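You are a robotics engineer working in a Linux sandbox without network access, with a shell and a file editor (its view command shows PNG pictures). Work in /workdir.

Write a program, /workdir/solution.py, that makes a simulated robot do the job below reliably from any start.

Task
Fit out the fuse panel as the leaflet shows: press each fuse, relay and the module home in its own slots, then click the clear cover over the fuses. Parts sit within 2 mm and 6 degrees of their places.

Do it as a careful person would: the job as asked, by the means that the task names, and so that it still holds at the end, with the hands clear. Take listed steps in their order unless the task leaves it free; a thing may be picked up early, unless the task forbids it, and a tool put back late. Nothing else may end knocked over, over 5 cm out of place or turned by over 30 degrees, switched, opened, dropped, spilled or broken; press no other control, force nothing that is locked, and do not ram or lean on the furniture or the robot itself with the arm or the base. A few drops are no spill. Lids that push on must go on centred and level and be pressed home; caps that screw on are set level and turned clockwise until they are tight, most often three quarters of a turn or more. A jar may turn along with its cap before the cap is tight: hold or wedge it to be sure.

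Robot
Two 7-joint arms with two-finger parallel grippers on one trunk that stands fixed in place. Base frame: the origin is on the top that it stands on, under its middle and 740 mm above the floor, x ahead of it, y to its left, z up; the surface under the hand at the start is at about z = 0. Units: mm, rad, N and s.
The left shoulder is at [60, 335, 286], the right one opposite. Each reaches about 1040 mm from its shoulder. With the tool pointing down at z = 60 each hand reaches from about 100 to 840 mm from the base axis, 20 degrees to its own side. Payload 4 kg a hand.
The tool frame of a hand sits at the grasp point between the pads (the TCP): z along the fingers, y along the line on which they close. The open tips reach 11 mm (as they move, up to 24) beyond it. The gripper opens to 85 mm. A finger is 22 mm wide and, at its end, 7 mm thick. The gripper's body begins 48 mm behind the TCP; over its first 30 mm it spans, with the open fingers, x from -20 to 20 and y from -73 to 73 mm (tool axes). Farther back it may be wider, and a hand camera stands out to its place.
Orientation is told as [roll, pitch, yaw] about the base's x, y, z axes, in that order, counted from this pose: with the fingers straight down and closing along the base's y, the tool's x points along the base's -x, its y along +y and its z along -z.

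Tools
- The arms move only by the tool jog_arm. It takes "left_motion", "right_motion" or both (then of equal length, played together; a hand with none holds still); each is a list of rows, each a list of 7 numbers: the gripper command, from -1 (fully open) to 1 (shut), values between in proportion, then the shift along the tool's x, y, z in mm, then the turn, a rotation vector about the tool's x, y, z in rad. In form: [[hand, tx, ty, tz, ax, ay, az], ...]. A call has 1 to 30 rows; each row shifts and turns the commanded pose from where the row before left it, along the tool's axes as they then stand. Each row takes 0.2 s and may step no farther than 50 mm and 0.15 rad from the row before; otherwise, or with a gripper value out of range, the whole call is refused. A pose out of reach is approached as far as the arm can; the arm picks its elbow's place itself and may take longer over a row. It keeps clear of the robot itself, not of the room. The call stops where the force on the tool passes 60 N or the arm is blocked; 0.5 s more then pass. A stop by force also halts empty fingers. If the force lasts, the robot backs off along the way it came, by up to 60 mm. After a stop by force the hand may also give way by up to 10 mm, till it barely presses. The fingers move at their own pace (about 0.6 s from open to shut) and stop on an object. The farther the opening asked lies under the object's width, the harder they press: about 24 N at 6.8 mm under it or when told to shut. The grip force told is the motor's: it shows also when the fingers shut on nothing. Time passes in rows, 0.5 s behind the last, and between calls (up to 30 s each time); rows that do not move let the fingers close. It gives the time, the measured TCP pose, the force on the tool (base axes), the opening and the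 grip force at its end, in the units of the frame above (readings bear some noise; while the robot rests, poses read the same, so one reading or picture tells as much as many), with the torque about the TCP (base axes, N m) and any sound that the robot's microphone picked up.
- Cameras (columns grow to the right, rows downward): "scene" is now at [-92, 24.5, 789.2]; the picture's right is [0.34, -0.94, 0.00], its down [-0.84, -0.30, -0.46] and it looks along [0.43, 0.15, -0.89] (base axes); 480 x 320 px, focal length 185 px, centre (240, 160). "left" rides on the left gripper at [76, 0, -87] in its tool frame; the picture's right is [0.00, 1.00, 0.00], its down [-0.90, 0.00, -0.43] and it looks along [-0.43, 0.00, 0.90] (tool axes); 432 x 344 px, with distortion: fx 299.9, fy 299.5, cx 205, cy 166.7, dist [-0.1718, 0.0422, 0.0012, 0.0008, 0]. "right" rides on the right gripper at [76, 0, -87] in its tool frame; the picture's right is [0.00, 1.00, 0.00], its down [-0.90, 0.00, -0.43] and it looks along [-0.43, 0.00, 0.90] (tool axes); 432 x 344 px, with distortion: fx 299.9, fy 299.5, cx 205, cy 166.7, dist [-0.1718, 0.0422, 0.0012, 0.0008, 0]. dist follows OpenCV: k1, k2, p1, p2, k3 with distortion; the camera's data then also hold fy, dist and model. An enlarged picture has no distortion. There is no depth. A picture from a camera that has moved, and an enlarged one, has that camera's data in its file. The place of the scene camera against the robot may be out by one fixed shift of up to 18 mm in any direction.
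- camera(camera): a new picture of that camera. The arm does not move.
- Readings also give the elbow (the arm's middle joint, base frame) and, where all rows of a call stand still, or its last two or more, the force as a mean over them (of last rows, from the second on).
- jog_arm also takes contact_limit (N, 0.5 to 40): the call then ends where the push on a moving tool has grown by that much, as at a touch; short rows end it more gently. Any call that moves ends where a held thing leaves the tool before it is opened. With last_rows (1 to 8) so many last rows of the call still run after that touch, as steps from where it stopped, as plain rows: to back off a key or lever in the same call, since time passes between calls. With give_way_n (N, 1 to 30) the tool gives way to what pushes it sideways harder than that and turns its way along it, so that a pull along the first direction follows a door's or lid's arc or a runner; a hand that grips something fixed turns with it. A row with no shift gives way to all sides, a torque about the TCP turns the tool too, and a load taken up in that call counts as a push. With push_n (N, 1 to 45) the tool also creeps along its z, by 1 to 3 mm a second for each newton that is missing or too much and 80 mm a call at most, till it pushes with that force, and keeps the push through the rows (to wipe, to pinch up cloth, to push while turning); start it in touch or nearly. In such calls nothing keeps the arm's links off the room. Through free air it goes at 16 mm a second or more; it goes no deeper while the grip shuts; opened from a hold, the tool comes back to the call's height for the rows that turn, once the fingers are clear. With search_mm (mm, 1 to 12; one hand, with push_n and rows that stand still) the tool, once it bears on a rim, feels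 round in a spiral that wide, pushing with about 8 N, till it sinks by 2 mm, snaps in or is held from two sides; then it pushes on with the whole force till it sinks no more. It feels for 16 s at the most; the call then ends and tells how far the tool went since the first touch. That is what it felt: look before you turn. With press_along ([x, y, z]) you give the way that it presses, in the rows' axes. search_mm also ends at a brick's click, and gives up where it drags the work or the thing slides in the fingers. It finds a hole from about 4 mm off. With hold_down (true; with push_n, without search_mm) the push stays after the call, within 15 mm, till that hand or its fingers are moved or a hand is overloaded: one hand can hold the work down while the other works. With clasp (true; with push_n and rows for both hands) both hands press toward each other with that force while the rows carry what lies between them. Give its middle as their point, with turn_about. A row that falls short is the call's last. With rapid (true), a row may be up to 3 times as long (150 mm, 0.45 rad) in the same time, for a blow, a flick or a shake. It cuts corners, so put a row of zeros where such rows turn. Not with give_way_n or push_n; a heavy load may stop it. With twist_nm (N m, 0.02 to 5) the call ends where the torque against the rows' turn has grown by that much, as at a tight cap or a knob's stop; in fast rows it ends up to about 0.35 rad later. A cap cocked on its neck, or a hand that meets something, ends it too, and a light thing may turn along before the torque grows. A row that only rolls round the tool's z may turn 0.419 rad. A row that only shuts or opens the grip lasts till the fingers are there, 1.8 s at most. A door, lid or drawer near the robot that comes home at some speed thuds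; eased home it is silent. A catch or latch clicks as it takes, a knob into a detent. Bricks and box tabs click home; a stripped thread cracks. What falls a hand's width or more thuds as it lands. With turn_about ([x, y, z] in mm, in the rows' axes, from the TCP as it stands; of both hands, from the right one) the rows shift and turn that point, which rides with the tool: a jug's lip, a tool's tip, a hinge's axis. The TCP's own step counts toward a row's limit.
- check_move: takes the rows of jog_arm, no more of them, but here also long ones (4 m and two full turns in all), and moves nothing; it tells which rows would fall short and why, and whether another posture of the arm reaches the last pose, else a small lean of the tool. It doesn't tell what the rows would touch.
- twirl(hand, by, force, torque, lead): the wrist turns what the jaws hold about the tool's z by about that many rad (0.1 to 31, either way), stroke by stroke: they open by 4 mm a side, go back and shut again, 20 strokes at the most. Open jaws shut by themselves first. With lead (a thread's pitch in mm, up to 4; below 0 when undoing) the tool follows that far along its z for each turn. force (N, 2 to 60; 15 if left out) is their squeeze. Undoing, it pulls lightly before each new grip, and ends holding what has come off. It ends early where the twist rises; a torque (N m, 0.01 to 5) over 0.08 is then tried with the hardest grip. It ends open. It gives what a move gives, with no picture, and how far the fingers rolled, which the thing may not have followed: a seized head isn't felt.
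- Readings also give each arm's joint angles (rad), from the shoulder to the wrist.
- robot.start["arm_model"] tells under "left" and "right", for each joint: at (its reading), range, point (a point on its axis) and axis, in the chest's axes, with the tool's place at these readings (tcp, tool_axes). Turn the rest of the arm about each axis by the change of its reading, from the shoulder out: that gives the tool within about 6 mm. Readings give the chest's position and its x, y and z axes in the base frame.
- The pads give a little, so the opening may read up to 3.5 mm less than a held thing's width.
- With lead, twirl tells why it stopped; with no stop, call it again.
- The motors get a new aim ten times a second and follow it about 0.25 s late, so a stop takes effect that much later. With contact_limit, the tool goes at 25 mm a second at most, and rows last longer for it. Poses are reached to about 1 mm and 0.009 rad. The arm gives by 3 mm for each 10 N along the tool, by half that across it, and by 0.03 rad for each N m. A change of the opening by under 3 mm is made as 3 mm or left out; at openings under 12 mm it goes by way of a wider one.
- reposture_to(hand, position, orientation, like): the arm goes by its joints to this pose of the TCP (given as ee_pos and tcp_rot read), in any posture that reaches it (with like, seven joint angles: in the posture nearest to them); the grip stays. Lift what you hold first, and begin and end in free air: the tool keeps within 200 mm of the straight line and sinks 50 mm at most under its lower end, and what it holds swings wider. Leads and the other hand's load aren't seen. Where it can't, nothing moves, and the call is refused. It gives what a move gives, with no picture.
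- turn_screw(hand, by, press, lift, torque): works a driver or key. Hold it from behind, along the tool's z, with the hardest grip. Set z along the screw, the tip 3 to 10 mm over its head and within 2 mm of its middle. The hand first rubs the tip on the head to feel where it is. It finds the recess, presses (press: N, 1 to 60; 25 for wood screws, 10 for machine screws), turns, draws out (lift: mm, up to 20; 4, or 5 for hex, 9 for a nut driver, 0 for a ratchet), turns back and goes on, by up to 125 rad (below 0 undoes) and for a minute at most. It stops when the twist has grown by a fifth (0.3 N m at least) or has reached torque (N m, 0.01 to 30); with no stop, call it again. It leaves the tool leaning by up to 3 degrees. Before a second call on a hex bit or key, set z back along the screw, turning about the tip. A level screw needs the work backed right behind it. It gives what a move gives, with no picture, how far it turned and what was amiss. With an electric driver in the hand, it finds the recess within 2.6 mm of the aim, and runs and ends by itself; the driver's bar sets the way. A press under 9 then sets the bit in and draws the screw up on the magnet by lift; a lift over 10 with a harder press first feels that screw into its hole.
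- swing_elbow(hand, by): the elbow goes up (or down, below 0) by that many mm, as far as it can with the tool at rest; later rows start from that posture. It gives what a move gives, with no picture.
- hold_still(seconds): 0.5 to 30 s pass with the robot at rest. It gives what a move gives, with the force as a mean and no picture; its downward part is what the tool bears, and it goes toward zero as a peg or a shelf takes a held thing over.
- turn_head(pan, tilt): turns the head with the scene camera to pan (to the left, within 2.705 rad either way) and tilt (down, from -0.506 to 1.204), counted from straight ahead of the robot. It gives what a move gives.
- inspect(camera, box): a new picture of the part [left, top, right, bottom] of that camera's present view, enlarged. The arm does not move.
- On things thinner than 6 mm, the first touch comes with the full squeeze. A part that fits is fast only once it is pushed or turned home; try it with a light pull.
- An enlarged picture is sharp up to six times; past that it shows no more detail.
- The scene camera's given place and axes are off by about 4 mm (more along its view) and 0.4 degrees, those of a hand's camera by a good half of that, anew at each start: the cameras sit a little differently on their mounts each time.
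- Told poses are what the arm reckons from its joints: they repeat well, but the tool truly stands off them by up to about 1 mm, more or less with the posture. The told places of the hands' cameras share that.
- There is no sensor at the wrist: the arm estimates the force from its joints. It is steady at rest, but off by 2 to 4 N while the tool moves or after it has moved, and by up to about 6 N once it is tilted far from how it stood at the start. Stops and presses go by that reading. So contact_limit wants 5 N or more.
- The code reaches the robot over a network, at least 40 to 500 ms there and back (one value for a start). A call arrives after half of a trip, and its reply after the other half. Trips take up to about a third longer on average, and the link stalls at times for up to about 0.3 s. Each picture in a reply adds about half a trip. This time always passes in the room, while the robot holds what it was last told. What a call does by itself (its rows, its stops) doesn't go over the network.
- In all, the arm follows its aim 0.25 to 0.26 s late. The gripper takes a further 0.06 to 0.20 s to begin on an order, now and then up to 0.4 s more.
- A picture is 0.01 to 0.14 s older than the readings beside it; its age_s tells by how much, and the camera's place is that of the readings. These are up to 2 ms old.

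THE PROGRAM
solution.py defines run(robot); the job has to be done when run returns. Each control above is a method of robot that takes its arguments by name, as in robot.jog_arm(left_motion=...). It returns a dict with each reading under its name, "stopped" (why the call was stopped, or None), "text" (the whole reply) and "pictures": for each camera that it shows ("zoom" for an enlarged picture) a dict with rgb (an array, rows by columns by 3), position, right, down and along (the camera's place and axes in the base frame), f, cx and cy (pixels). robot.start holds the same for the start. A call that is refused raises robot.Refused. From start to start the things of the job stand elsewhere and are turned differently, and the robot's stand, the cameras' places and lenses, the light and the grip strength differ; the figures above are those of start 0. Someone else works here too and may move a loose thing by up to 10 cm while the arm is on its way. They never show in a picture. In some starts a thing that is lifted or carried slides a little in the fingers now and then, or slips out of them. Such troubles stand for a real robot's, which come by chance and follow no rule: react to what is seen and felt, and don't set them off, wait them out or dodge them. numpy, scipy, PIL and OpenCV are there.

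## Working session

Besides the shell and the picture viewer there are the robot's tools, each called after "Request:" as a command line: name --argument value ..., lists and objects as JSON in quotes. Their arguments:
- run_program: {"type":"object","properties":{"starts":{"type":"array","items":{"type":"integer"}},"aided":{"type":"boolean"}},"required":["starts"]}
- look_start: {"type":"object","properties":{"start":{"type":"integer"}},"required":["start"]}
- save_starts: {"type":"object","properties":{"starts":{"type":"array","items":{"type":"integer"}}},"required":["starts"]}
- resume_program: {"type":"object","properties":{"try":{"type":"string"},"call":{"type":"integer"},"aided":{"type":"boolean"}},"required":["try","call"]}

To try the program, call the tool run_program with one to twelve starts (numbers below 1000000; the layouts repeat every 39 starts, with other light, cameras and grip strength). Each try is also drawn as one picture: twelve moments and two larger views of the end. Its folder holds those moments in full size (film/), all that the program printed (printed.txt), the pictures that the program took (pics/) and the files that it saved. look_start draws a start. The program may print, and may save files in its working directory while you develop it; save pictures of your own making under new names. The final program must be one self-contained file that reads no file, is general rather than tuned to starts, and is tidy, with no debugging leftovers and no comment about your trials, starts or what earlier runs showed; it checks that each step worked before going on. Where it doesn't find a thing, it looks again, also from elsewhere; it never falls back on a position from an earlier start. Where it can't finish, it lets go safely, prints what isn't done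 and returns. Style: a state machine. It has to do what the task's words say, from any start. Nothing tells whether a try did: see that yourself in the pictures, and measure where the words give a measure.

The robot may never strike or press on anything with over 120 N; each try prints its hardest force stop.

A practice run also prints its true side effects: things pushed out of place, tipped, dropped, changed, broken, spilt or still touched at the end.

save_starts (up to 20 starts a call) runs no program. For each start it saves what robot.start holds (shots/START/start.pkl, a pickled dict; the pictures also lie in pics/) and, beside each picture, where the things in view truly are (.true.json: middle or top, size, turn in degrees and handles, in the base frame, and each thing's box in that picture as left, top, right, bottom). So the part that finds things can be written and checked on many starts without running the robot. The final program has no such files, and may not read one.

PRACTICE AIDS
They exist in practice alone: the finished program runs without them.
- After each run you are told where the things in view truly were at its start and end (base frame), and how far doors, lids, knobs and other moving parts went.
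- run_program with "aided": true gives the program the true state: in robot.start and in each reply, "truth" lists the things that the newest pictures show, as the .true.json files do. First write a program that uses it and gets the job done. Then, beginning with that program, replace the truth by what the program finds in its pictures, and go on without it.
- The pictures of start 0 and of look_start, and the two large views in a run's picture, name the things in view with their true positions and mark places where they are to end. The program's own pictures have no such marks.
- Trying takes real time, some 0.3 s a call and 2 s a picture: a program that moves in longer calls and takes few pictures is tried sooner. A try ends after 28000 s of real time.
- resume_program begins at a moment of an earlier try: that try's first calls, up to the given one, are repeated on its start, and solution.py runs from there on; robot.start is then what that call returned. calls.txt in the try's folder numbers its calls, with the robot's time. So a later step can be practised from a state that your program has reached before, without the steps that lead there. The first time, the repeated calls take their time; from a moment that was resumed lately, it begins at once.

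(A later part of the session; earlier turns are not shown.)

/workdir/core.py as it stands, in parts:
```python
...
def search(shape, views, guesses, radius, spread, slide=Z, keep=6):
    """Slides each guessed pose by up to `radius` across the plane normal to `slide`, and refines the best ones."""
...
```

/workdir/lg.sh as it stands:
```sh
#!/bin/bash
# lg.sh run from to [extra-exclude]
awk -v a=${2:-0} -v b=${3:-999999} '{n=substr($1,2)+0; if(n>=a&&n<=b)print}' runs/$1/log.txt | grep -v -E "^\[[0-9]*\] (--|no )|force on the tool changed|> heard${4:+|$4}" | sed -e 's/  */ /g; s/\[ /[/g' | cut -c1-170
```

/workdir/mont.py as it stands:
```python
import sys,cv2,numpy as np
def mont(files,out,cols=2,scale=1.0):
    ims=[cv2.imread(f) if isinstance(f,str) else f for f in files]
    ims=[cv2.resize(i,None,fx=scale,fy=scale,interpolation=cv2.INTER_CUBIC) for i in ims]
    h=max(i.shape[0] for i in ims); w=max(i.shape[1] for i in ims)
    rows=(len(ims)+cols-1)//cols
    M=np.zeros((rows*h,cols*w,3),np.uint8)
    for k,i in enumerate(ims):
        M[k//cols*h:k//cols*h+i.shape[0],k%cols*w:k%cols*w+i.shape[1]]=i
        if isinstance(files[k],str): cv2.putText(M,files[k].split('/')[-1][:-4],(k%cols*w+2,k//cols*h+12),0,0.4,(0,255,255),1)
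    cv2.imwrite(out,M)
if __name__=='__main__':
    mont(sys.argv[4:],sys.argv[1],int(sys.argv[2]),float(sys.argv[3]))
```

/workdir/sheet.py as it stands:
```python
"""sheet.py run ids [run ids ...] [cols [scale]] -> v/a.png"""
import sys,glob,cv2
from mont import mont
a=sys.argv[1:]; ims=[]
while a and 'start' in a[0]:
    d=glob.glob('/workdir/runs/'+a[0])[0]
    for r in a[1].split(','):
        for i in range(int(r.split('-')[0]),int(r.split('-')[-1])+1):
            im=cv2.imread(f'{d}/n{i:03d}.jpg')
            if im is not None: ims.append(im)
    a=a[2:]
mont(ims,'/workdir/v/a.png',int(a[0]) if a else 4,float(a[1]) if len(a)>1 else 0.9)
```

```bash
cd /workdir && ./lg.sh 022_start2 0 380 | cut -c1-160
```

```text
[7] left [-0.42 -0.27 0.64 -0.02 0.01 0.05]
[15] right [1.33 -0.34 2.2 -0.01 -0.02 0.08]
[18] scene panel #0 s=0.72 k=0.58 [278.69 340.73 -0.19 0.02 0.01 0.04]
[20] sheet #1 s=0.66 k=0.00 [513.2 334.55 5.07 -0.16 0.27 1.14]
[23] panel #2 s=0.85 k=0.82 [274.75 338.23 0.34 0.01 -0.05 -0.05]
[27] FOUND fuse orange [31.15 0.71 221. ] p=0.68 [175. 395. 3.] #3 s=0.85 k=0.86 [174.75 388.71 2.87 -68.87 66.72 71.23]
[28] FOUND cover grey [37.14 0.15 137. ] p=0.24 [110. 500. 18.] #4 s=0.79 k=0.88 [110.55 500.01 0.93 0.21 -0.37 -19.85]
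[32] FOUND fuse red [0.92 0.75 174. ] p=0.94 [249. 456. 6.] #5 s=0.57 k=0.63 [244.65 459.19 6.45 9.45 90.42 -43.19]
[33] FOUND fuse green [134.43 0.54 145. ] p=0.86 [368. 379. 3.] #6 s=0.90 k=0.93 [370.13 373.23 2.09 -82.7 55.99 86.48]
[34] FOUND fuse yellow [49.57 0.57 203. ] p=0.41 [360. 438. 3.] #7 s=0.91 k=0.94 [353.96 438.88 2.83 6.23 85.67 -6.19]
[37] FOUND relay blue [220.65 0.66 164.5 ] p=1.01 [400. 303. 14.] #10 s=0.78 k=0.70 [389.03 295.29 12.08 -80.16 48.77 -48.49]
[41] FOUND fuse blue [221.69 0.61 194. ] p=1.09 [459. 450. 3.] #11 s=0.88 k=0.92 [453.62 447.67 3.2 -19.8 84.89 21.17]
[45] FOUND flasher grey [195. 0.02 160. ] p=0.24 [140. 118. 15.] #12 s=0.83 k=0.80 [146.22 133.54 15.79 -43.76 -118.63 124.84]
[53] FOUND module orange [18.15 0.59 202. ] p=0.41 [457. 168. 12.] #14 s=0.89 k=0.85 [434.58 164.63 11.38 -123.19 -9.76 -122.82]
[57] FOUND fuse purple [266.09 0.5 184. ] p=0.88 [184. 674. 3.] #15 s=0.79 k=0.88 [178.96 671.01 5.18 -32.48 83.8 35.11]
[69] FOUND relay grey [220. 0.04 83. ] p=0.40 [214. 2. 14.] #16 s=0.85 k=0.79 [201.62 -2.44 12.13 -76.12 57.29 -56.33]
[73] FOUND relay grey [240. 0.02 81. ] p=0.31 [274. 25. 14.] #17 s=0.75 k=0.71 [285.71 26.01 11.22 -62.83 -78.57 78.13]
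[73] ===== red fuse (LAMP 10)
[76] grasp left drag 9.3 0 0.0 0.0
[79] above #18 s=0.86 k=0.78 [0.08 -0.62 0.12 -1.73 -8.33 4.94]
[82] drag [-69.29 28.7 0. ]
[85] ===== red fuse (LAMP 10)
[90] FOUND fuse red [0.5 0.72 168. ] p=0.87 [229. 455. 7.] #19 s=0.86 k=0.86 [223.03 456.86 7.86 -11.11 86.13 -33.82]
[91] grasp left drag 9.6 0 0.0 0.0
[94] above #20 s=0.84 k=0.77 [-1.24 -0.78 0.78 -0.68 3.17 -2.82]
[97] drag [-55. 0. 0.]
[100] ===== red fuse (LAMP 10)
[104] FOUND fuse red [359.5 0.67 180. ] p=0.83 [220. 459. 5.] #21 s=0.79 k=0.81 [213.81 459.63 8.11 -12.02 91.65 -11.97]
[105] grasp left drag 9.6 0 0.0 0.0
[108] above #22 s=0.79 k=0.82 [-0.67 -0.32 0.24 -0.48 -1.85 -1.26]
[111] drag [-45. 0. 0.]
[114] ===== red fuse (LAMP 10)
[118] FOUND fuse red [359.52 0.66 188. ] p=0.91 [175. 441. 3.] #23 s=0.90 k=0.91 [169.44 439.49 2.65 -14.78 86.96 15.6 ]
[119] grasp left fetch 7.17 18.3 22.8 0.19
[122] above #24 s=0.93 k=0.93 [-0.55 -0.34 0.23 0.07 -2.14 -0.34]
[127] width 19.1 [0.3 1.2 -0.2] 35.6 [0.02 0.08 -0.57] [-0.18 0.76 0.52 2.31 -0.3 0.68 -2.54]
[136] ===== red fuse (LAMP 10)
[140] FOUND fuse red [358.89 0.55 198. ] p=0.62 [405. 38. 3.] #25 s=0.86 k=0.90 [410.98 33.58 5.24 -102.9 38.27 103.97]
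[141] grasp left offer 1 18.3 30.3 0.38
[144] above #26 s=0.89 k=0.90 [-0.8 0.31 0.04 0. -1.22 0.02]
[149] width 18.3 [-1.5 0.1 3.2] 35.9 [1.24 1.38 -1.03] [0.59 0.78 -0.17 1.74 0.19 0.67 -0.16]
[152] SETBACK red fuse (LAMP 10) hand_over the left hand did not get where it was sent (stopped in row 26 (left hand): the held thing left the tool; the command
[154] ===== red fuse (LAMP 10)
[158] FOUND fuse red [359.48 0.65 176. ] p=0.89 [419. 281. 3.] #27 s=0.88 k=0.90 [413.41 281.45 3.04 1.76 87.67 -1.67]
[159] grasp left drag 9.0 0 0.0 0.0
[162] above #28 s=0.85 k=0.90 [-0.02 -0.5 0.12 0.09 0.75 -0.42]
[165] drag [-28.28 -28.28 0. ]
[168] ===== red fuse (LAMP 10)
[172] FOUND fuse red [359.51 0.64 192. ] p=0.86 [390. 254. 3.] #29 s=0.88 k=0.89 [384.32 254.01 3.29 1.44 87.32 -1.69]
[173] grasp left offer 1 18.3 25.3 0.35
[176] above #30 s=0.88 k=0.89 [-1.55 -0.19 -0.06 0.01 0.82 -0.03]
[181] width 18.3 [-1.2 1.9 3.5] 35.3 [-0.1 1.05 -0.76] [-0.02 0.62 -0.33 2.28 0.69 0.31 2.26]
[184] > stopped in row 22 (left hand): the held thing left the tool; the commanded pose is now the measured one
[184] SETBACK red fuse (LAMP 10) hand_over the left hand did not get where it was sent (stopped in row 22 (left hand): the held thing left the tool; the command
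[186] ===== red fuse (LAMP 10)
[190] FOUND fuse red [0.45 0.69 192. ] p=0.99 [378. 222. 3.] #31 s=0.86 k=0.85 [372.75 219.4 2.21 -22.07 86.19 22.24]
[191] grasp left fetch 5.37 18.3 25.3 1.0
[194] above #32 s=0.85 k=0.92 [-0.75 0.08 -0.36 0.04 -0.28 0.32]
[199] width 19.1 [-1.1 -0.2 1.9] 35.7 [0.33 0.35 -0.77] [0.43 0.59 0.12 2.25 -0.16 0.29 -0.67]
[207] ===== red fuse (LAMP 10)
[211] FOUND fuse red [359.52 0.64 195. ] p=0.85 [406. 37. 3.] #33 s=0.90 k=0.88 [401.87 40.8 3.76 31. 82.71 -32.66]
[214] grasp left offer 1 18.3 30.3 0.34
[218] above #34 s=0.89 k=0.89 [-1.24 -0.17 -0.25 -0.09 1.21 -0.02]
[223] width 18.3 [-0.9 0.1 0.7] 35.6 [-0.13 -0.03 -0.56] [0.38 0.77 -0.47 1.89 0.61 0.59 2.6 ]
[228] held left red [356.51 0.6 143. ] #35 s=0.87 k=0.89 [-0.9 -0.04 -0.98 -0.05 -0.56 -0.03]
[231] meet 0.25 [-0.2 0.91 0.5 1.71 -0.76 1.54 -0.88] [0.87 1.02 0.25 1.21 -1.29 1.03 -0.14]
[233] taker pads #36 s=0.54 k=0.00 [0.89 -0.92 -1.84 0. 0.02 -0.01]
[233] giver pads #37 s=0.65 k=0.00 [-0.32 0.02 0.72 0.01 -0. -0.03]
[233] held left red [357.14 0.64 164. ] #38 s=0.85 k=0.87 [0.97 -0.01 0.77 0. -0.78 -0.1 ]
[235] taken 6.5 None 5.1 [1.8 -0.8 0.9] [-1.5 -0.8 -1.4]
[239] taker pads #39 s=0.55 k=0.00 [0.4 0.07 0.26 -0. -0.01 0. ]
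[239] held right red [357.78 0.64 127. ] #40 s=0.75 k=0.84 [-0.02 0.61 2.05 -0.35 0.01 0.02]
[239] own ref c=0.63 #41 s=0.56 k=0.00 [-0.04 0.71 -1.13 1.49 0. 0.01]
[245] own c=0.58/0.63 #42 s=0.54 k=0.00 [0. 0. 0. 0. 0. 0.]
[246] panel #43 s=0.69 k=0.53 [-1.68 -0.5 -0.68 -0.07 -0. 0.07]
[248] own c=0.30/0.63 #44 s=0.34 k=0.00 [0. 0. 0. 0. 0. 0.]
[256] taker pads #45 s=0.50 k=0.00 [0.56 0.09 0.19 -0. 0. 0. ]
[256] held right red [358.75 0.67 144. ] #46 s=0.69 k=0.74 [0.01 -1.15 -2.25 -3.09 -0.01 -0.02]
[256] own ref c=0.44 #47 s=0.38 k=0.00 [-0. -0.89 -0.19 -0.47 -0. -0. ]
[262] own c=0.46/0.44 #48 s=0.40 k=0.00 [0. 0. 0. 0. 0. 0.]
[263] panel #49 s=0.68 k=0.53 [-0.04 0.1 -0.11 -0.02 -0.01 0.01]
[265] own c=0.27/0.44 #50 s=0.23 k=0.00 [0. 0. 0. 0. 0. 0.]
[266] panel #51 s=0.70 k=0.57 [-0. 0.01 -0.13 -0.02 0. -0.02]
[268] off [-0.41 -0.5 9.63 0.18 -0.04 -0.27] 6.33 [1.42 1.12 0.45 0.84 -0.6 0.98 0.57]
[269] push 17 [2.53 0.16 5.61] [-0.4 -4.6 22.4] []
[270] push 21 [-0.32 0.25 -0.72] [0.8 -1.2 19.2] ['snap']
[276] touch 1.11 ['snap']
[277] push 25 [-1.2 0.11 0.52] [-0.1 -1.8 24.4] ['snap']
[279] pressed 0.41 ['snap']
[279] ===== orange fuse (DIAL 5)
[280] unreached 145 [174.96 366.08 90.47 -115.16 -118.34 -20.01]
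[281] unreached 215 [174.96 366.08 90.47 -115.16 -118.34 -20.01]
[282] unreached 300 [174.96 366.08 90.47 -115.16 -118.34 -20.01]
[283] unreached 145 [174.96 366.08 90.47 -118.31 115.13 19.92]
[284] unreached 215 [174.96 366.08 90.47 -118.31 115.13 19.92]
[285] unreached 300 [174.96 366.08 90.47 -118.31 115.13 19.92]
[286] unreached 145 [175.12 359.88 91.67 -115.16 -118.34 -20.01]
[287] unreached 215 [175.12 359.88 91.67 -115.16 -118.34 -20.01]
[288] unreached 300 [175.12 359.88 91.67 -115.16 -118.34 -20.01]
[289] unreached 145 [175.12 359.88 91.67 -118.31 115.13 19.92]
[290] unreached 215 [175.12 359.88 91.67 -118.31 115.13 19.92]
[291] unreached 300 [175.12 359.88 91.67 -118.31 115.13 19.92]
[292] unreached 145 [174.8 372.23 90.58 -115.16 -118.34 -20.01]
[293] unreached 215 [174.8 372.23 90.58 -115.16 -118.34 -20.01]
[294] unreached 300 [174.8 372.23 90.58 -115.16 -118.34 -20.01]
[295] unreached 145 [174.8 372.23 90.58 -118.31 115.13 19.92]
[296] unreached 215 [174.8 372.23 90.58 -118.31 115.13 19.92]
[297] unreached 300 [174.8 372.23 90.58 -118.31 115.13 19.92]
[300] untwist right [0.37 0.15 1.31 1.68 -0.14 1.43 0.25]
[301] untwisted [-0.16 0.08 0.66 1.66 -0.06 1.42 0.12]
[302] grasp left fetch 7.17 18.3 25.3 0.76
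[305] above #52 s=0.84 k=0.92 [-2.16 0.11 0.48 0.14 4.02 -0.04]
[310] width 19.1 [-2.4 1.1 3.7] 35.9 [0.82 0.7 -0.81] [-1.46 0.81 -0.38 2.4 -0.02 0.53 2.67]
[320] ===== orange fuse (DIAL 5)
[324] FOUND fuse orange [28.87 0.6 222. ] p=0.40 [403. 39. 3.] #53 s=0.83 k=0.92 [409.88 40.24 4.89 116.38 16.36 -119.35]
[325] grasp left offer 1 18.3 30.3 0.37
[328] above #54 s=0.89 k=0.90 [-1.51 -0.14 -0.48 0.01 0.33 -0.64]
[333] width 18.3 [-1. 0.7 2.5] 35.5 [-0.55 0.19 -0.62] [0.77 0.74 0.16 1.82 -0.22 0.6 -0.77]
[336] SETBACK orange fuse (DIAL 5) hand_over the left hand did not get where it was sent (stopped in row 7 (left hand): the held thing left the tool; the comman
[338] ===== orange fuse (DIAL 5)
[348] FOUND fuse orange [27.79 0.66 145. ] p=0.42 [494. 141. 6.] #55 s=0.75 k=0.84 [494.74 140.99 13.21 178.27 22.38 0.18]
[349] grasp left drag 10.0 0 0.0 0.0
[352] above #56 s=0.89 k=0.87 [-0.16 0.3 -1.37 -0.24 -0.12 0.31]
[355] drag [-0. -80. 0.]
[358] ===== orange fuse (DIAL 5)
[362] FOUND fuse orange [27.12 0.65 161. ] p=0.46 [495. 62. 6.] #57 s=0.79 k=0.83 [495.93 62.17 13.64 -22.7 178.27 -0.45]
[365] grasp left fetch 7.77 18.3 30.3 0.95
[368] above #58 s=0.87 k=0.88 [0.83 -0.32 -1.62 -0.21 0.2 -0.04]
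[373] width 18.3 [-2.2 1.9 6.4] 36.5 [1.29 -1.3 -2.01] [1.3 0.88 0.61 2.03 0.84 0.13 -2.02]
[375] SETBACK orange fuse (DIAL 5) put_down there is no free place for the part
[377] SETBACK orange fuse (DIAL 5) put_down there is no free place for the part
[379] SETBACK orange fuse (DIAL 5) put_down there is no free place for the part
```

```bash
cd /workdir && ls runs/022_start2 | grep -v "^n[0-9]"; ls runs/022_start2/film; ls shots/2 shots/2/pics
```

```text
calls.txt
film
film.png
log.txt
pics
printed.txt
solution.py
views.pkl
00_0s.png
01_29s.png
02_52s.png
03_90s.png
04_116s.png
05_174s.png
06_217s.png
07_306s.png
08_379s.png
09_526s.png
10_622s.png
11_699s.png
shots/2:
pics
start.pkl

shots/2/pics:
000_left.json
000_left.png
000_left.true.json
000_right.json
000_right.png
000_right.true.json
000_scene.json
000_scene.png
000_scene.true.json
```

View /workdir/runs/022_start2/film.png

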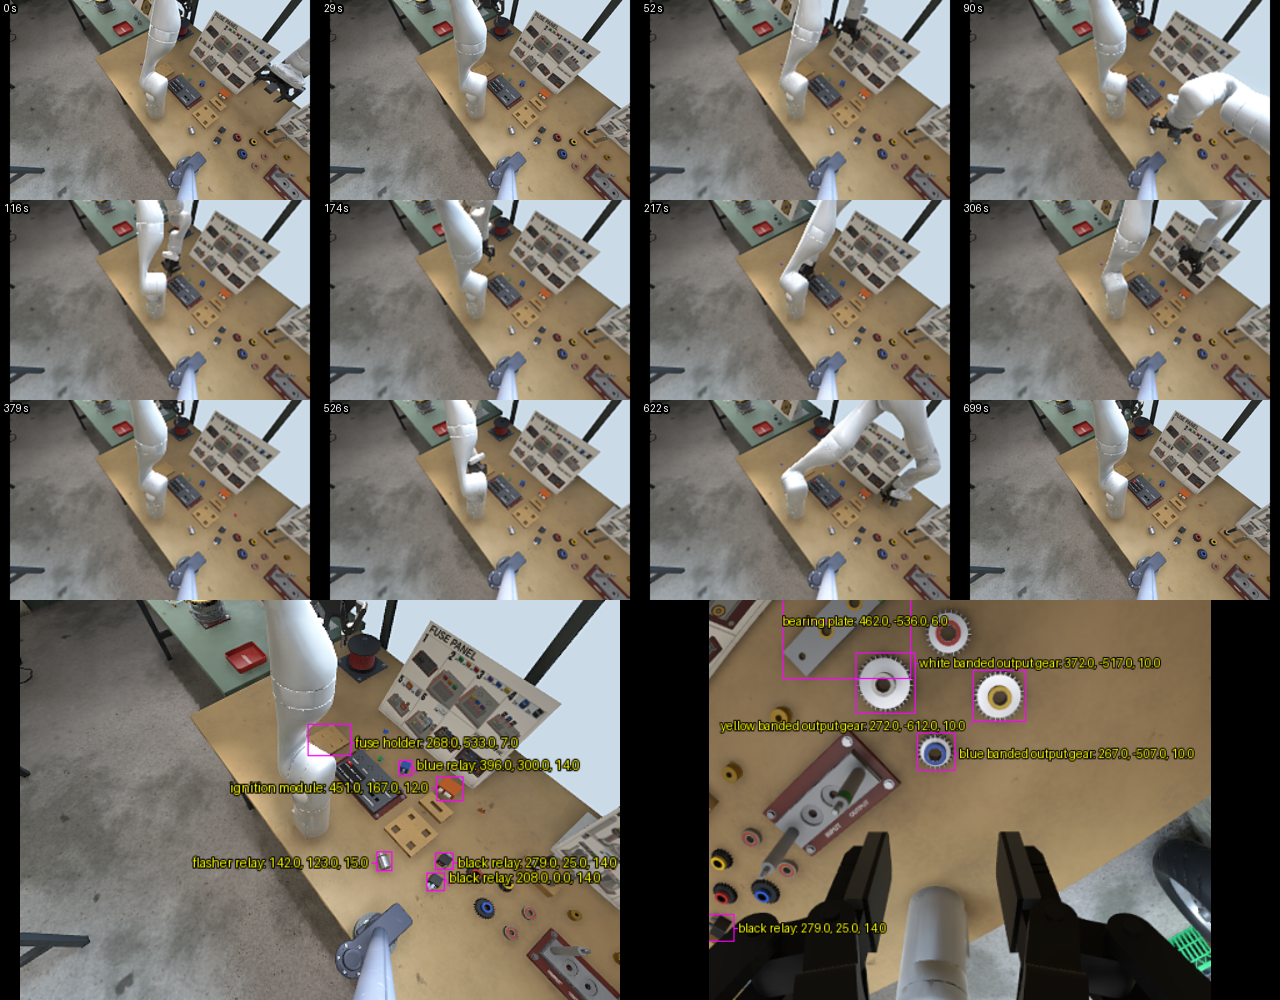

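```bash
cd /workdir && for s in 4 7 14; do echo "## $s"; grep -E "SETBACK|untwist|drag|END|unreached" runs/022_start$s/log.txt | cut -c1-150; done; grep -n "===== flasher" runs/022_start7/log.txt runs/022_start14/log.txt
```

```text
## 4
[122] unreached 145 [  80.99  247.42   92.07 -135.03  102.7    18.41]
[123] unreached 215 [  80.99  247.42   92.07 -135.03  102.7    18.41]
[124] unreached 300 [  80.99  247.42   92.07 -135.03  102.7    18.41]
[125] unreached 145 [  82.63  241.48   91.95 -135.03  102.7    18.41]
[126] unreached 215 [  82.63  241.48   91.95 -135.03  102.7    18.41]
[127] unreached 300 [  82.63  241.48   91.95 -135.03  102.7    18.41]
[128] unreached 145 [  83.95  236.75   92.09 -135.03  102.7    18.41]
[129] unreached 215 [  83.95  236.75   92.09 -135.03  102.7    18.41]
[130] unreached 300 [  83.95  236.75   92.09 -135.03  102.7    18.41]
[204] grasp right drag 9.0 0 0.0 0.0
[210] -- drag
[210] drag [60.05 24.87  0.  ]
[220] grasp right drag 9.0 0 0.0 0.0
[226] -- drag
[226] drag [46.19 19.13  0.  ]
[584] grasp left drag 9.6 0 0.0 0.0
[591] -- drag
[591] drag [ 26.79 -64.67   0.  ]
[599] grasp left drag 9.0 0 0.0 0.0
[605] -- drag
[605] drag [ 22.96 -55.43   0.  ]
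[800] untwist right [ 0.33  0.13  1.24  1.68 -0.12  1.43  0.23]
[801] untwisted [-0.2   0.08  0.61  1.67 -0.04  1.42  0.11]
[801] END [] 1106.8 [('fuse cover', 62.0)]
## 7
[132] untwist left [ 0.46  0.2   1.49  1.68 -0.21  1.45  0.34]
[133] untwisted [-0.11  0.07  0.71  1.67 -0.05  1.42  0.13]
[208] untwist right [-1.81  0.33 -1.41  1.62  0.33  1.47 -0.32]
[209] untwisted [-1.25  0.11 -0.55  1.63  0.06  1.42 -0.01]
[230] untwist left [ 0.45  0.17  1.43  1.68 -0.17  1.44  0.3 ]
[231] untwisted [-0.14  0.07  0.68  1.67 -0.04  1.42  0.12]
[258] untwist right [-1.83  0.41 -1.53  1.62  0.42  1.5  -0.42]
[259] untwisted [-1.24  0.11 -0.55  1.63  0.07  1.42 -0.01]
[349] untwist left [ 0.4   0.13  1.32  1.68 -0.13  1.43  0.24]
[350] untwisted [-0.17  0.07  0.64  1.66 -0.04  1.42  0.12]
[593] SETBACK black relay (HORN) pick the part is no longer there
[654] untwist left [ 1.17 -0.39  1.51  1.68  0.39  1.49 -0.4 ]
[655] untwisted [ 0.17  0.09  1.03  1.68 -0.07  1.41  0.17]
[908] SETBACK flasher relay pick the fingers did not shut on the part
[936] SETBACK flasher relay pick the fingers did not shut on the part
[1034] untwist left [ 0.29  0.13  1.2   1.68 -0.13  1.42  0.24]
[1035] untwisted [-0.2   0.08  0.62  1.67 -0.06  1.41  0.13]
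[1035] END [] 1400.5 [('fuse cover', 61.0)]
## 14
[79] SETBACK red fuse (LAMP 10) pick the part is no longer there
[133] untwist right [ 0.41  0.14  1.35  1.68 -0.15  1.43  0.26]
[134] untwisted [-0.19  0.07  0.63  1.68 -0.05  1.41  0.12]
[305] SETBACK blue fuse (IGN 15) plug the part sits badly in the fingers
[332] SETBACK blue fuse (IGN 15) hand_over the left hand did not get where it was sent (stopped in row 19 (left hand): the held thing left the tool; t
[341] grasp right drag 9.6 0 0.0 0.0
[347] -- drag
[347] drag [ -0. -75.   0.]
[405] unreached 145 [ 107.93  225.13   93.92  133.64 -117.49    3.39]
[406] unreached 215 [ 107.93  225.13   93.92  133.64 -117.49    3.39]
[407] unreached 300 [ 107.93  225.13   93.92  133.64 -117.49    3.39]
[536] SETBACK blue relay (BEAM) hand_over the left hand did not get where it was sent (stopped in row 10 (left hand): the held thing left the tool; th
[681] SETBACK ignition module hand_over the other hand did not shut on the part
[773] SETBACK flasher relay pick the fingers did not shut on the part
[806] SETBACK flasher relay pick the fingers did not shut on the part
[867] untwist right [ 1.13 -0.3   1.59  1.68  0.29  1.46 -0.27]
[868] untwisted [ 0.21  0.09  1.09  1.67 -0.09  1.42  0.19]
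[899] SETBACK flasher relay pick the fingers did not shut on the part
[915] grasp right drag 9.0 0 0.0 0.0
[921] -- drag
[921] drag [40.  0.  0.]
[980] untwist right [ 0.46  0.14  1.4   1.69 -0.14  1.42  0.25]
[981] untwisted [-0.09  0.06  0.72  1.68 -0.04  1.41  0.11]
[1023] END [] 1478.2 [('fuse cover', 62.0)]
runs/022_start7/log.txt:518:[898] ===== flasher relay
runs/022_start7/log.txt:527:[910] ===== flasher relay
runs/022_start7/log.txt:541:[938] ===== flasher relay
runs/022_start7/log.txt:549:[947] ===== flasher relay
runs/022_start14/log.txt:474:[758] ===== flasher relay
runs/022_start14/log.txt:480:[763] ===== flasher relay
runs/022_start14/log.txt:489:[775] ===== flasher relay
runs/022_start14/log.txt:508:[808] ===== flasher relay
runs/022_start14/log.txt:542:[901] ===== flasher relay
runs/022_start14/log.txt:556:[924] ===== flasher relay
```

```bash
cd /workdir && ./lg.sh 022_start7 898 975 'pads|own|panel' | cut -c1-150; echo; ./lg.sh 022_start14 758 935 'pads|own|panel' | cut -c1-150
```

```text
[898] pressed 1.89 ['snap']
[898] ===== flasher relay
[899] grasp left fetch 5.6 30.0 42.0 0.18
[902] above #255 s=0.69 k=0.79 [1.22 -0.64 -0.26 -0.31 0.29 -0.06]
[907] width 0.0 [-1.5 0. 8.5] 21.0 [2.77 0.14 -8.02] [1.3 1.11 0.3 0.84 -0.29 1.22 0.05]
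[908] SETBACK flasher relay pick the fingers did not shut on the part
[910] ===== flasher relay
[923] FOUND flasher grey [200. 0.06 103. ] p=0.11 [307. -293. 15.] #259 s=0.82 k=0.82 [299.78 -277.66 15.89 -14.58 112.8 -106.85]
[927] grasp right fetch 5.6 30.0 42.0 0.18
[930] above #260 s=0.82 k=0.86 [-0.2 0.66 0.66 0.59 -0.38 1.67]
[935] width 23.1 [-1.1 -1.9 9.2] 30.9 [-0.14 -0.53 -2.3 ] [-0.53 0.68 -0.94 2.46 1.19 0.58 0.59]
[936] SETBACK flasher relay pick the fingers did not shut on the part
[938] ===== flasher relay
[942] FOUND flasher grey [200. 0.08 110. ] p=0.25 [317. -289. 16.] #261 s=0.64 k=0.34 [309.56 -274.06 14.57 40.56 90.85 -62.52]
[943] grasp right offer 1 30.0 37.0 0.19
[946] above #262 s=0.77 k=0.75 [1.95 0.46 0.36 2.41 -2.1 -106.47]
[947] ===== flasher relay
[948] grasp right offer 1.6 30.0 34.5 0.22
[951] above #263 s=0.74 k=0.76 [-0.12 0.45 0.18 -0.24 -0.09 0.16]
[956] width 29.1 [2.4 -0.6 1.8] 30.9 [0.29 0.54 0.59] [-0.73 0.82 -1.02 2.37 1. 0.58 0.95]
[960] rolls [0.72 0.13 0.19 0.26 0.2 0.26 0.13 0.32 0.3 0.11 0.18 0.22]
[960] held right grey [205.71 0.12 60. ] #264 s=0.75 k=0.72 [0.03 -0.12 0.06 0.67 0.03 1.2 ]
[963] meet 0 [-0.56 0.81 -0.38 2.03 -0.51 0.95 -1.08] [0.86 0.79 0.29 1.56 -1.09 1.05 -0.1 ]
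[965] rolls [0.73 0.1 0.23 0.33 0.21 0.27 0.12 0.34 0.09 0.15 0.18 0.14]
[965] held right grey [212.31 0.11 61.5 ] #267 s=0.70 k=0.73 [-0.09 0.39 0.19 -0.82 0.37 -0.13]
[967] taken 17.0 None 29.7 [-0.9 2.1 2.8] [-0.3 -2.2 0.5]
[971] rolls [0.75 0.05 0.23 0.47 0.27 0.25 0.14 0.28 0.14 0.15 0.18 0.16]
[971] held left grey [195. 0.07 57. ] #269 s=0.75 k=0.75 [-0.11 -0.06 -0.8 0.1 -0.19 0.47]

[758] pressed 0.05 ['snap']
[758] ===== flasher relay
[759] grasp right offer 1 30.0 42.0 0.32
[762] above #172 s=0.70 k=0.63 [21.86 -4.09 -3.06 1.01 -0.02 83.62]
[763] ===== flasher relay
[764] grasp right fetch 5.6 30.0 42.0 0.18
[767] above #173 s=0.67 k=0.55 [1.16 -0.27 0.23 0.07 0.5 -1.76]
[772] width 0.0 [-0.4 -0.5 12.8] 33.3 [-2.32 -1.41 -7.95] [1.41 0.85 0.79 1.72 -0.77 0.89 -1.84]
[773] SETBACK flasher relay pick the fingers did not shut on the part
[775] ===== flasher relay
[796] FOUND flasher grey [215. 0.11 111. ] p=-0.09 [351. 66. 17.] #182 s=0.56 k=0.62 [350.91 82.22 13.93 68.57 56.28 -61.6 ]
[797] grasp right fetch 5.6 30.0 42.0 0.18
[800] above #183 s=0.72 k=0.62 [0.86 -0.49 0.69 1.61 7. -1.35]
[805] width 0.0 [-0.6 -1.8 15.7] 32.6 [-1.79 -2.31 -8.04] [1.41 0.85 0.79 1.71 -0.75 0.89 -1.86]
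[806] SETBACK flasher relay pick the fingers did not shut on the part
[808] ===== flasher relay
[867] untwist right [1.13 -0.3 1.59 1.68 0.29 1.46 -0.27]
[868] untwisted [0.21 0.09 1.09 1.67 -0.09 1.42 0.19]
[887] FOUND flasher grey [213.49 0.16 138. ] p=-0.08 [350. 67. 15.] #205 s=0.77 k=0.72 [349.77 84.05 16.06 79.16 51.29 -49.61]
[890] grasp right fetch 5.6 30.0 42.0 0.18
[893] above #206 s=0.71 k=0.73 [0.79 -0.32 1.6 0.24 -0.57 -0.75]
[898] width 0.0 [1.5 0. 11.4] 33.0 [2.14 3.2 -8.11] [1.03 0.73 0.16 1.69 -0.16 0.72 0.79]
[899] SETBACK flasher relay pick the fingers did not shut on the part
[901] ===== flasher relay
[914] FOUND flasher grey [213.33 0.13 135. ] p=-0.08 [354. 67. 15.] #210 s=0.67 k=0.64 [353.57 84.22 14.81 72.67 62.66 -61.57]
[915] grasp right drag 9.0 0 0.0 0.0
[918] above #211 s=0.78 k=0.74 [0.33 -0.65 0.27 0.08 0.58 1.35]
[921] drag [40. 0. 0.]
[924] ===== flasher relay
[928] FOUND flasher grey [213.33 0.11 118.5 ] p=0.23 [384. 67. 15.] #212 s=0.69 k=0.60 [383.89 84.02 14.43 14.28 -121.37 120.94]
[931] grasp left offer 1 30.0 42.0 0.32
[934] above #213 s=0.85 k=0.81 [0.03 0.14 -0.56 0.11 0.68 -1.43]
```

```bash
cd /workdir && ./lg.sh 022_start14 270 345 'pads' | cut -c1-150; echo; ./lg.sh 022_start14 660 700 'pads' | cut -c1-150
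```

```text
[272] touch 1.55 ['snap']
[273] push 25 [0.09 0.56 0.28] [-0.8 3. 31.6] ['snap']
[275] pressed 1.15 ['snap']
[275] ===== blue fuse (IGN 15)
[278] grasp right plug 0 4.4 8.9 0.3
[281] above #71 s=0.82 k=0.00 [1.22 -0.02 3. 6.03 -3.98 0.42]
[286] width 4.8 [-0.3 -1.1 -0.7] 40.0 [-0.07 0.39 -0.01] [1.38 0.63 0.17 2. 0.12 0.35 0.21]
[294] held right blue [219.49 0.75 156. ] #73 s=0.76 k=0.83 [-0.05 -3.94 -3.84 -6.48 -0.02 0.01]
[294] own ref c=0.54 #74 s=0.55 k=0.05 [-0.03 0.05 -1.14 -0.06 -0.01 0.02]
[300] own c=0.47/0.54 #75 s=0.45 k=0.17 [0. 0. 0. 0. 0. 0.]
[301] panel #76 s=0.79 k=0.37 [0.01 -1.73 -0.62 -0.11 -0.06 -0.05]
[303] own c=0.52/0.54 #77 s=0.50 k=0.27 [0. 0. 0. 0. 0. 0.]
[304] panel #78 s=0.80 k=0.40 [-0.27 0.13 0.14 0.02 0.01 -0.01]
[305] SETBACK blue fuse (IGN 15) plug the part sits badly in the fingers
[313] ===== blue fuse (IGN 15)
[317] FOUND fuse blue [220.55 0.62 233. ] p=1.10 [406. -161. 3.] #79 s=0.86 k=0.88 [402.07 -165.84 1.24 -42.45 79.46 45. ]
[320] grasp left offer 1 18.3 30.3 0.34
[324] above #80 s=0.91 k=0.89 [-1.03 0.68 1.38 -0.15 0.72 -0.23]
[329] width 18.5 [0.6 2.1 1.6] 42.6 [-0.04 0.03 -0.56] [0.88 1.01 -0.22 1.19 0.27 0.98 1. ]
[332] SETBACK blue fuse (IGN 15) hand_over the left hand did not get where it was sent (stopped in row 19 (left hand): the held thing left the tool; t
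[334] ===== blue fuse (IGN 15)
[338] FOUND fuse blue [221.74 0.67 171. ] p=1.07 [544. -59. 3.] #81 s=0.85 k=0.94 [550.2 -60.43 4.93 -118.36 8.69 126.3 ]
[341] grasp right drag 9.6 0 0.0 0.0
[344] above #82 s=0.82 k=0.81 [-0.26 1.93 0.08 -0.05 0.37 -0.61]

[661] grasp left offer 1 58.0 70.0 0.43
[664] above #150 s=0.78 k=0.62 [-1.03 0.02 0.46 -0.55 -3.36 1.62]
[669] width 58.0 [-1.5 1.7 1. ] 42.4 [0.11 0.24 -0.29] [0.12 0.78 -0.45 1.87 0.53 0.63 2.09]
[674] rolls [0.61 0.52]
[674] held left orange [26.5 0.56 107. ] #151 s=0.49 k=0.61 [-9.37 -0.1 0.99 -0.21 -30.46 0.11]
[677] meet 0 [0.04 0.8 0.2 1.93 -0.96 1.21 -0.87] [0.45 1.1 0.26 2.02 -1.79 1.54 1.08]
[679] rolls [0.61 0.41]
[679] held left grey [34.29 0.21 99. ] #154 s=0.60 k=0.61 [-0.28 -0.02 2.51 -0.03 -18.45 -0.01]
[681] SETBACK ignition module hand_over the other hand did not shut on the part
[694] ===== ignition module
[698] FOUND module orange [18.92 0.6 186. ] p=0.33 [424. 141. 13.] #155 s=0.75 k=0.60 [423.04 120.4 7.94 -66.95 -71.82 -66.68]
[699] grasp left offer 1 58.0 70.0 0.43
```

```bash
cd /workdir && cat > stats.py <<'E'
import sys,glob,re,collections
tot=collections.Counter()
for d in sorted(sum((glob.glob(f'runs/{p}_start*') for p in sys.argv[1:]),[])):
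    try: L=open(d+'/log.txt').read().split('\n')
    except: continue
    out=[];cur=None
    for l in L:
        if '=====' in l: name=l.split('===== ')[1]; k=next(w for w in('cover','fuse','flasher','module','relay') if w in name)
        m=re.search(r'grasp (\w+) (\w+)',l)
        if m: g=m[1][0]+':'+m[2]
        if '] width' in l: out.append(f'{k[:3]}{g[1:4]}{g[0].upper()}')
        if 'SETBACK' in l and ('left the tool' in l or 'left the fingers' in l or 'come up' in l):
            st=re.search(r'(hand_over|plug|put_down|pick|show|measure) ',l[l.index('SETBACK'):])[1]; r=re.search(r'row (\d+)',l)
            out[-1]+=f'!!{st}@{r and r[1]}'
    print(d[5:],' '.join(out))
E
python stats.py 019 020 021 022
```

```text
019_start1 fus:ofL!!hand_over@22 fus:ofL fus:ofR fus:ofL fus:feR fus:ofR fus:ofL fus:ofL fus:ofL fus:feR
019_start10 fus:feR fus:ofR fus:ofL fus:feR fus:feR fus:ofL fus:ofL fus:ofL fus:ofR rel:ofL rel:ofR rel:ofL mod:ofL fla:ofL
019_start8 fus:ofL fus:feR fus:ofR fus:feL!!put_down@16 fus:feL fus:ofL fus:ofL!!hand_over@12 fus:ofL fus:ofL rel:ofL rel:ofL rel:feL rel:feR rel:ofR mod:ofL fla:ofL
020_start1 fus:ofL fus:ofL fus:ofR fus:feR fus:ofL fus:ofL fus:ofL rel:ofR rel:ofL rel:ofL!!hand_over@30 rel:plR rel:ofL mod:ofL!!hand_over@1 mod:ofL!!pick@None mod:ofL fla:feR fla:ofL fla:ofL cov:plR
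020_start10 fus:ofR fus:ofR fus:feR fus:ofR fus:ofR fus:ofL fus:feR fus:feR fus:feR fus:ofL fus:ofL rel:ofL rel:ofR rel:ofL mod:ofL fla:ofL cov:plL
020_start2 fus:feL fus:feL fus:feL fus:feL fus:feL fus:feL fus:feR fus:feL fus:feL fus:feL fus:feR fus:feR fus:feL fus:feL fus:feR fus:feR fus:feL fus:feR fus:feL fus:feR fus:feR fus:feR fus:feR fus:feR fus:feR fus:feR fus:feR fus:feR fus:feL!!pick@None fus:feL fus:feL fus:feL fus:feL fus:feL fus:feL fus:feL fus:feL fus:feL fus:feL fus:feL fus:feL fus:feL fus:feL fus:feL fus:feL fus:feL fus:feL fus:feL fus:feL fus:feL fus:feL fus:feL fus:feL fus:feL fus:feL!!put_down@18 fus:feL!!put_down@30 rel:ofR rel:ofR rel:ofR mod:ofL fla:ofR
020_start9 fus:ofL fus:ofL fus:ofL fus:ofL fus:ofL fus:ofL rel:ofL rel:ofL rel:ofR mod:ofL fla:ofR cov:plL
022_start14 fus:ofL fus:ofL fus:ofL fus:ofR fus:plR fus:ofL!!hand_over@19 fus:ofR fus:feR fus:ofR rel:ofL rel:ofL!!hand_over@10 rel:feL rel:ofL rel:ofL mod:ofL mod:ofL fla:feR fla:feR fla:feR fla:ofL cov:plL
022_start2 fus:feL fus:ofL!!hand_over@26 fus:ofL!!hand_over@22 fus:feL fus:ofL fus:feL fus:ofL!!hand_over@7 fus:feL
022_start4 fus:ofL fus:feR fus:ofR fus:ofR fus:feR fus:ofL fus:feR fus:ofL fus:ofR rel:ofL rel:ofL rel:ofL mod:ofR fla:ofL cov:plR
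022_start7 fus:ofR fus:ofR fus:ofR fus:ofR fus:feL fus:ofR fus:ofR rel:feL rel:ofL rel:ofR rel:ofR mod:plL fla:feL fla:feR fla:ofR cov:plL
```

```bash
cd /workdir && cat > hues.py <<'E'
import sys,glob,re,collections,numpy as np
H=collections.defaultdict(list)
for d in sorted(sum((glob.glob(f'runs/{p}_start*') for p in sys.argv[1:]),[])):
    try: L=open(d+'/log.txt').read()
    except: continue
    for k,c,v in re.findall(r'FOUND (\w+) (\w+) \[([^\]]*)\]',L):
        h,s,val=map(float,v.split()); H[k,c].append(((h+60)%360-60,s,val))
for k,v in sorted(H.items()):
    v=np.array(v); print(k,len(v),'hue',v[:,0].min().round(),v[:,0].max().round(),'sat',v[:,1].min(),v[:,1].max(),'val',v[:,2].min(),v[:,2].max())
E
python hues.py 019 020 021 022; python sheet.py 022_start2 55-58 2 0.8
```

```text
('cover', 'grey') 11 hue -20.0 214.0 sat 0.02 0.24 val 59.0 191.0
('flasher', 'grey') 19 hue -20.0 240.0 sat 0.02 0.16 val 85.0 160.0
('fuse', 'blue') 44 hue 209.0 224.0 sat 0.42 0.79 val 131.0 254.0
('fuse', 'green') 51 hue 119.0 140.0 sat 0.36 0.77 val 90.0 213.0
('fuse', 'orange') 67 hue 27.0 36.0 sat 0.41 0.77 val 54.0 253.0
('fuse', 'purple') 34 hue 261.0 274.0 sat 0.43 0.58 val 113.0 216.0
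('fuse', 'red') 53 hue -2.0 8.0 sat 0.49 0.87 val 101.0 237.0
('fuse', 'yellow') 41 hue 47.0 61.0 sat 0.5 0.83 val 106.0 249.0
('module', 'orange') 15 hue 17.0 25.0 sat 0.48 0.8 val 128.0 234.0
('relay', 'blue') 13 hue 219.0 223.0 sat 0.48 0.66 val 84.0 222.0
('relay', 'grey') 40 hue -60.0 240.0 sat 0.02 0.26 val 24.0 133.5
```

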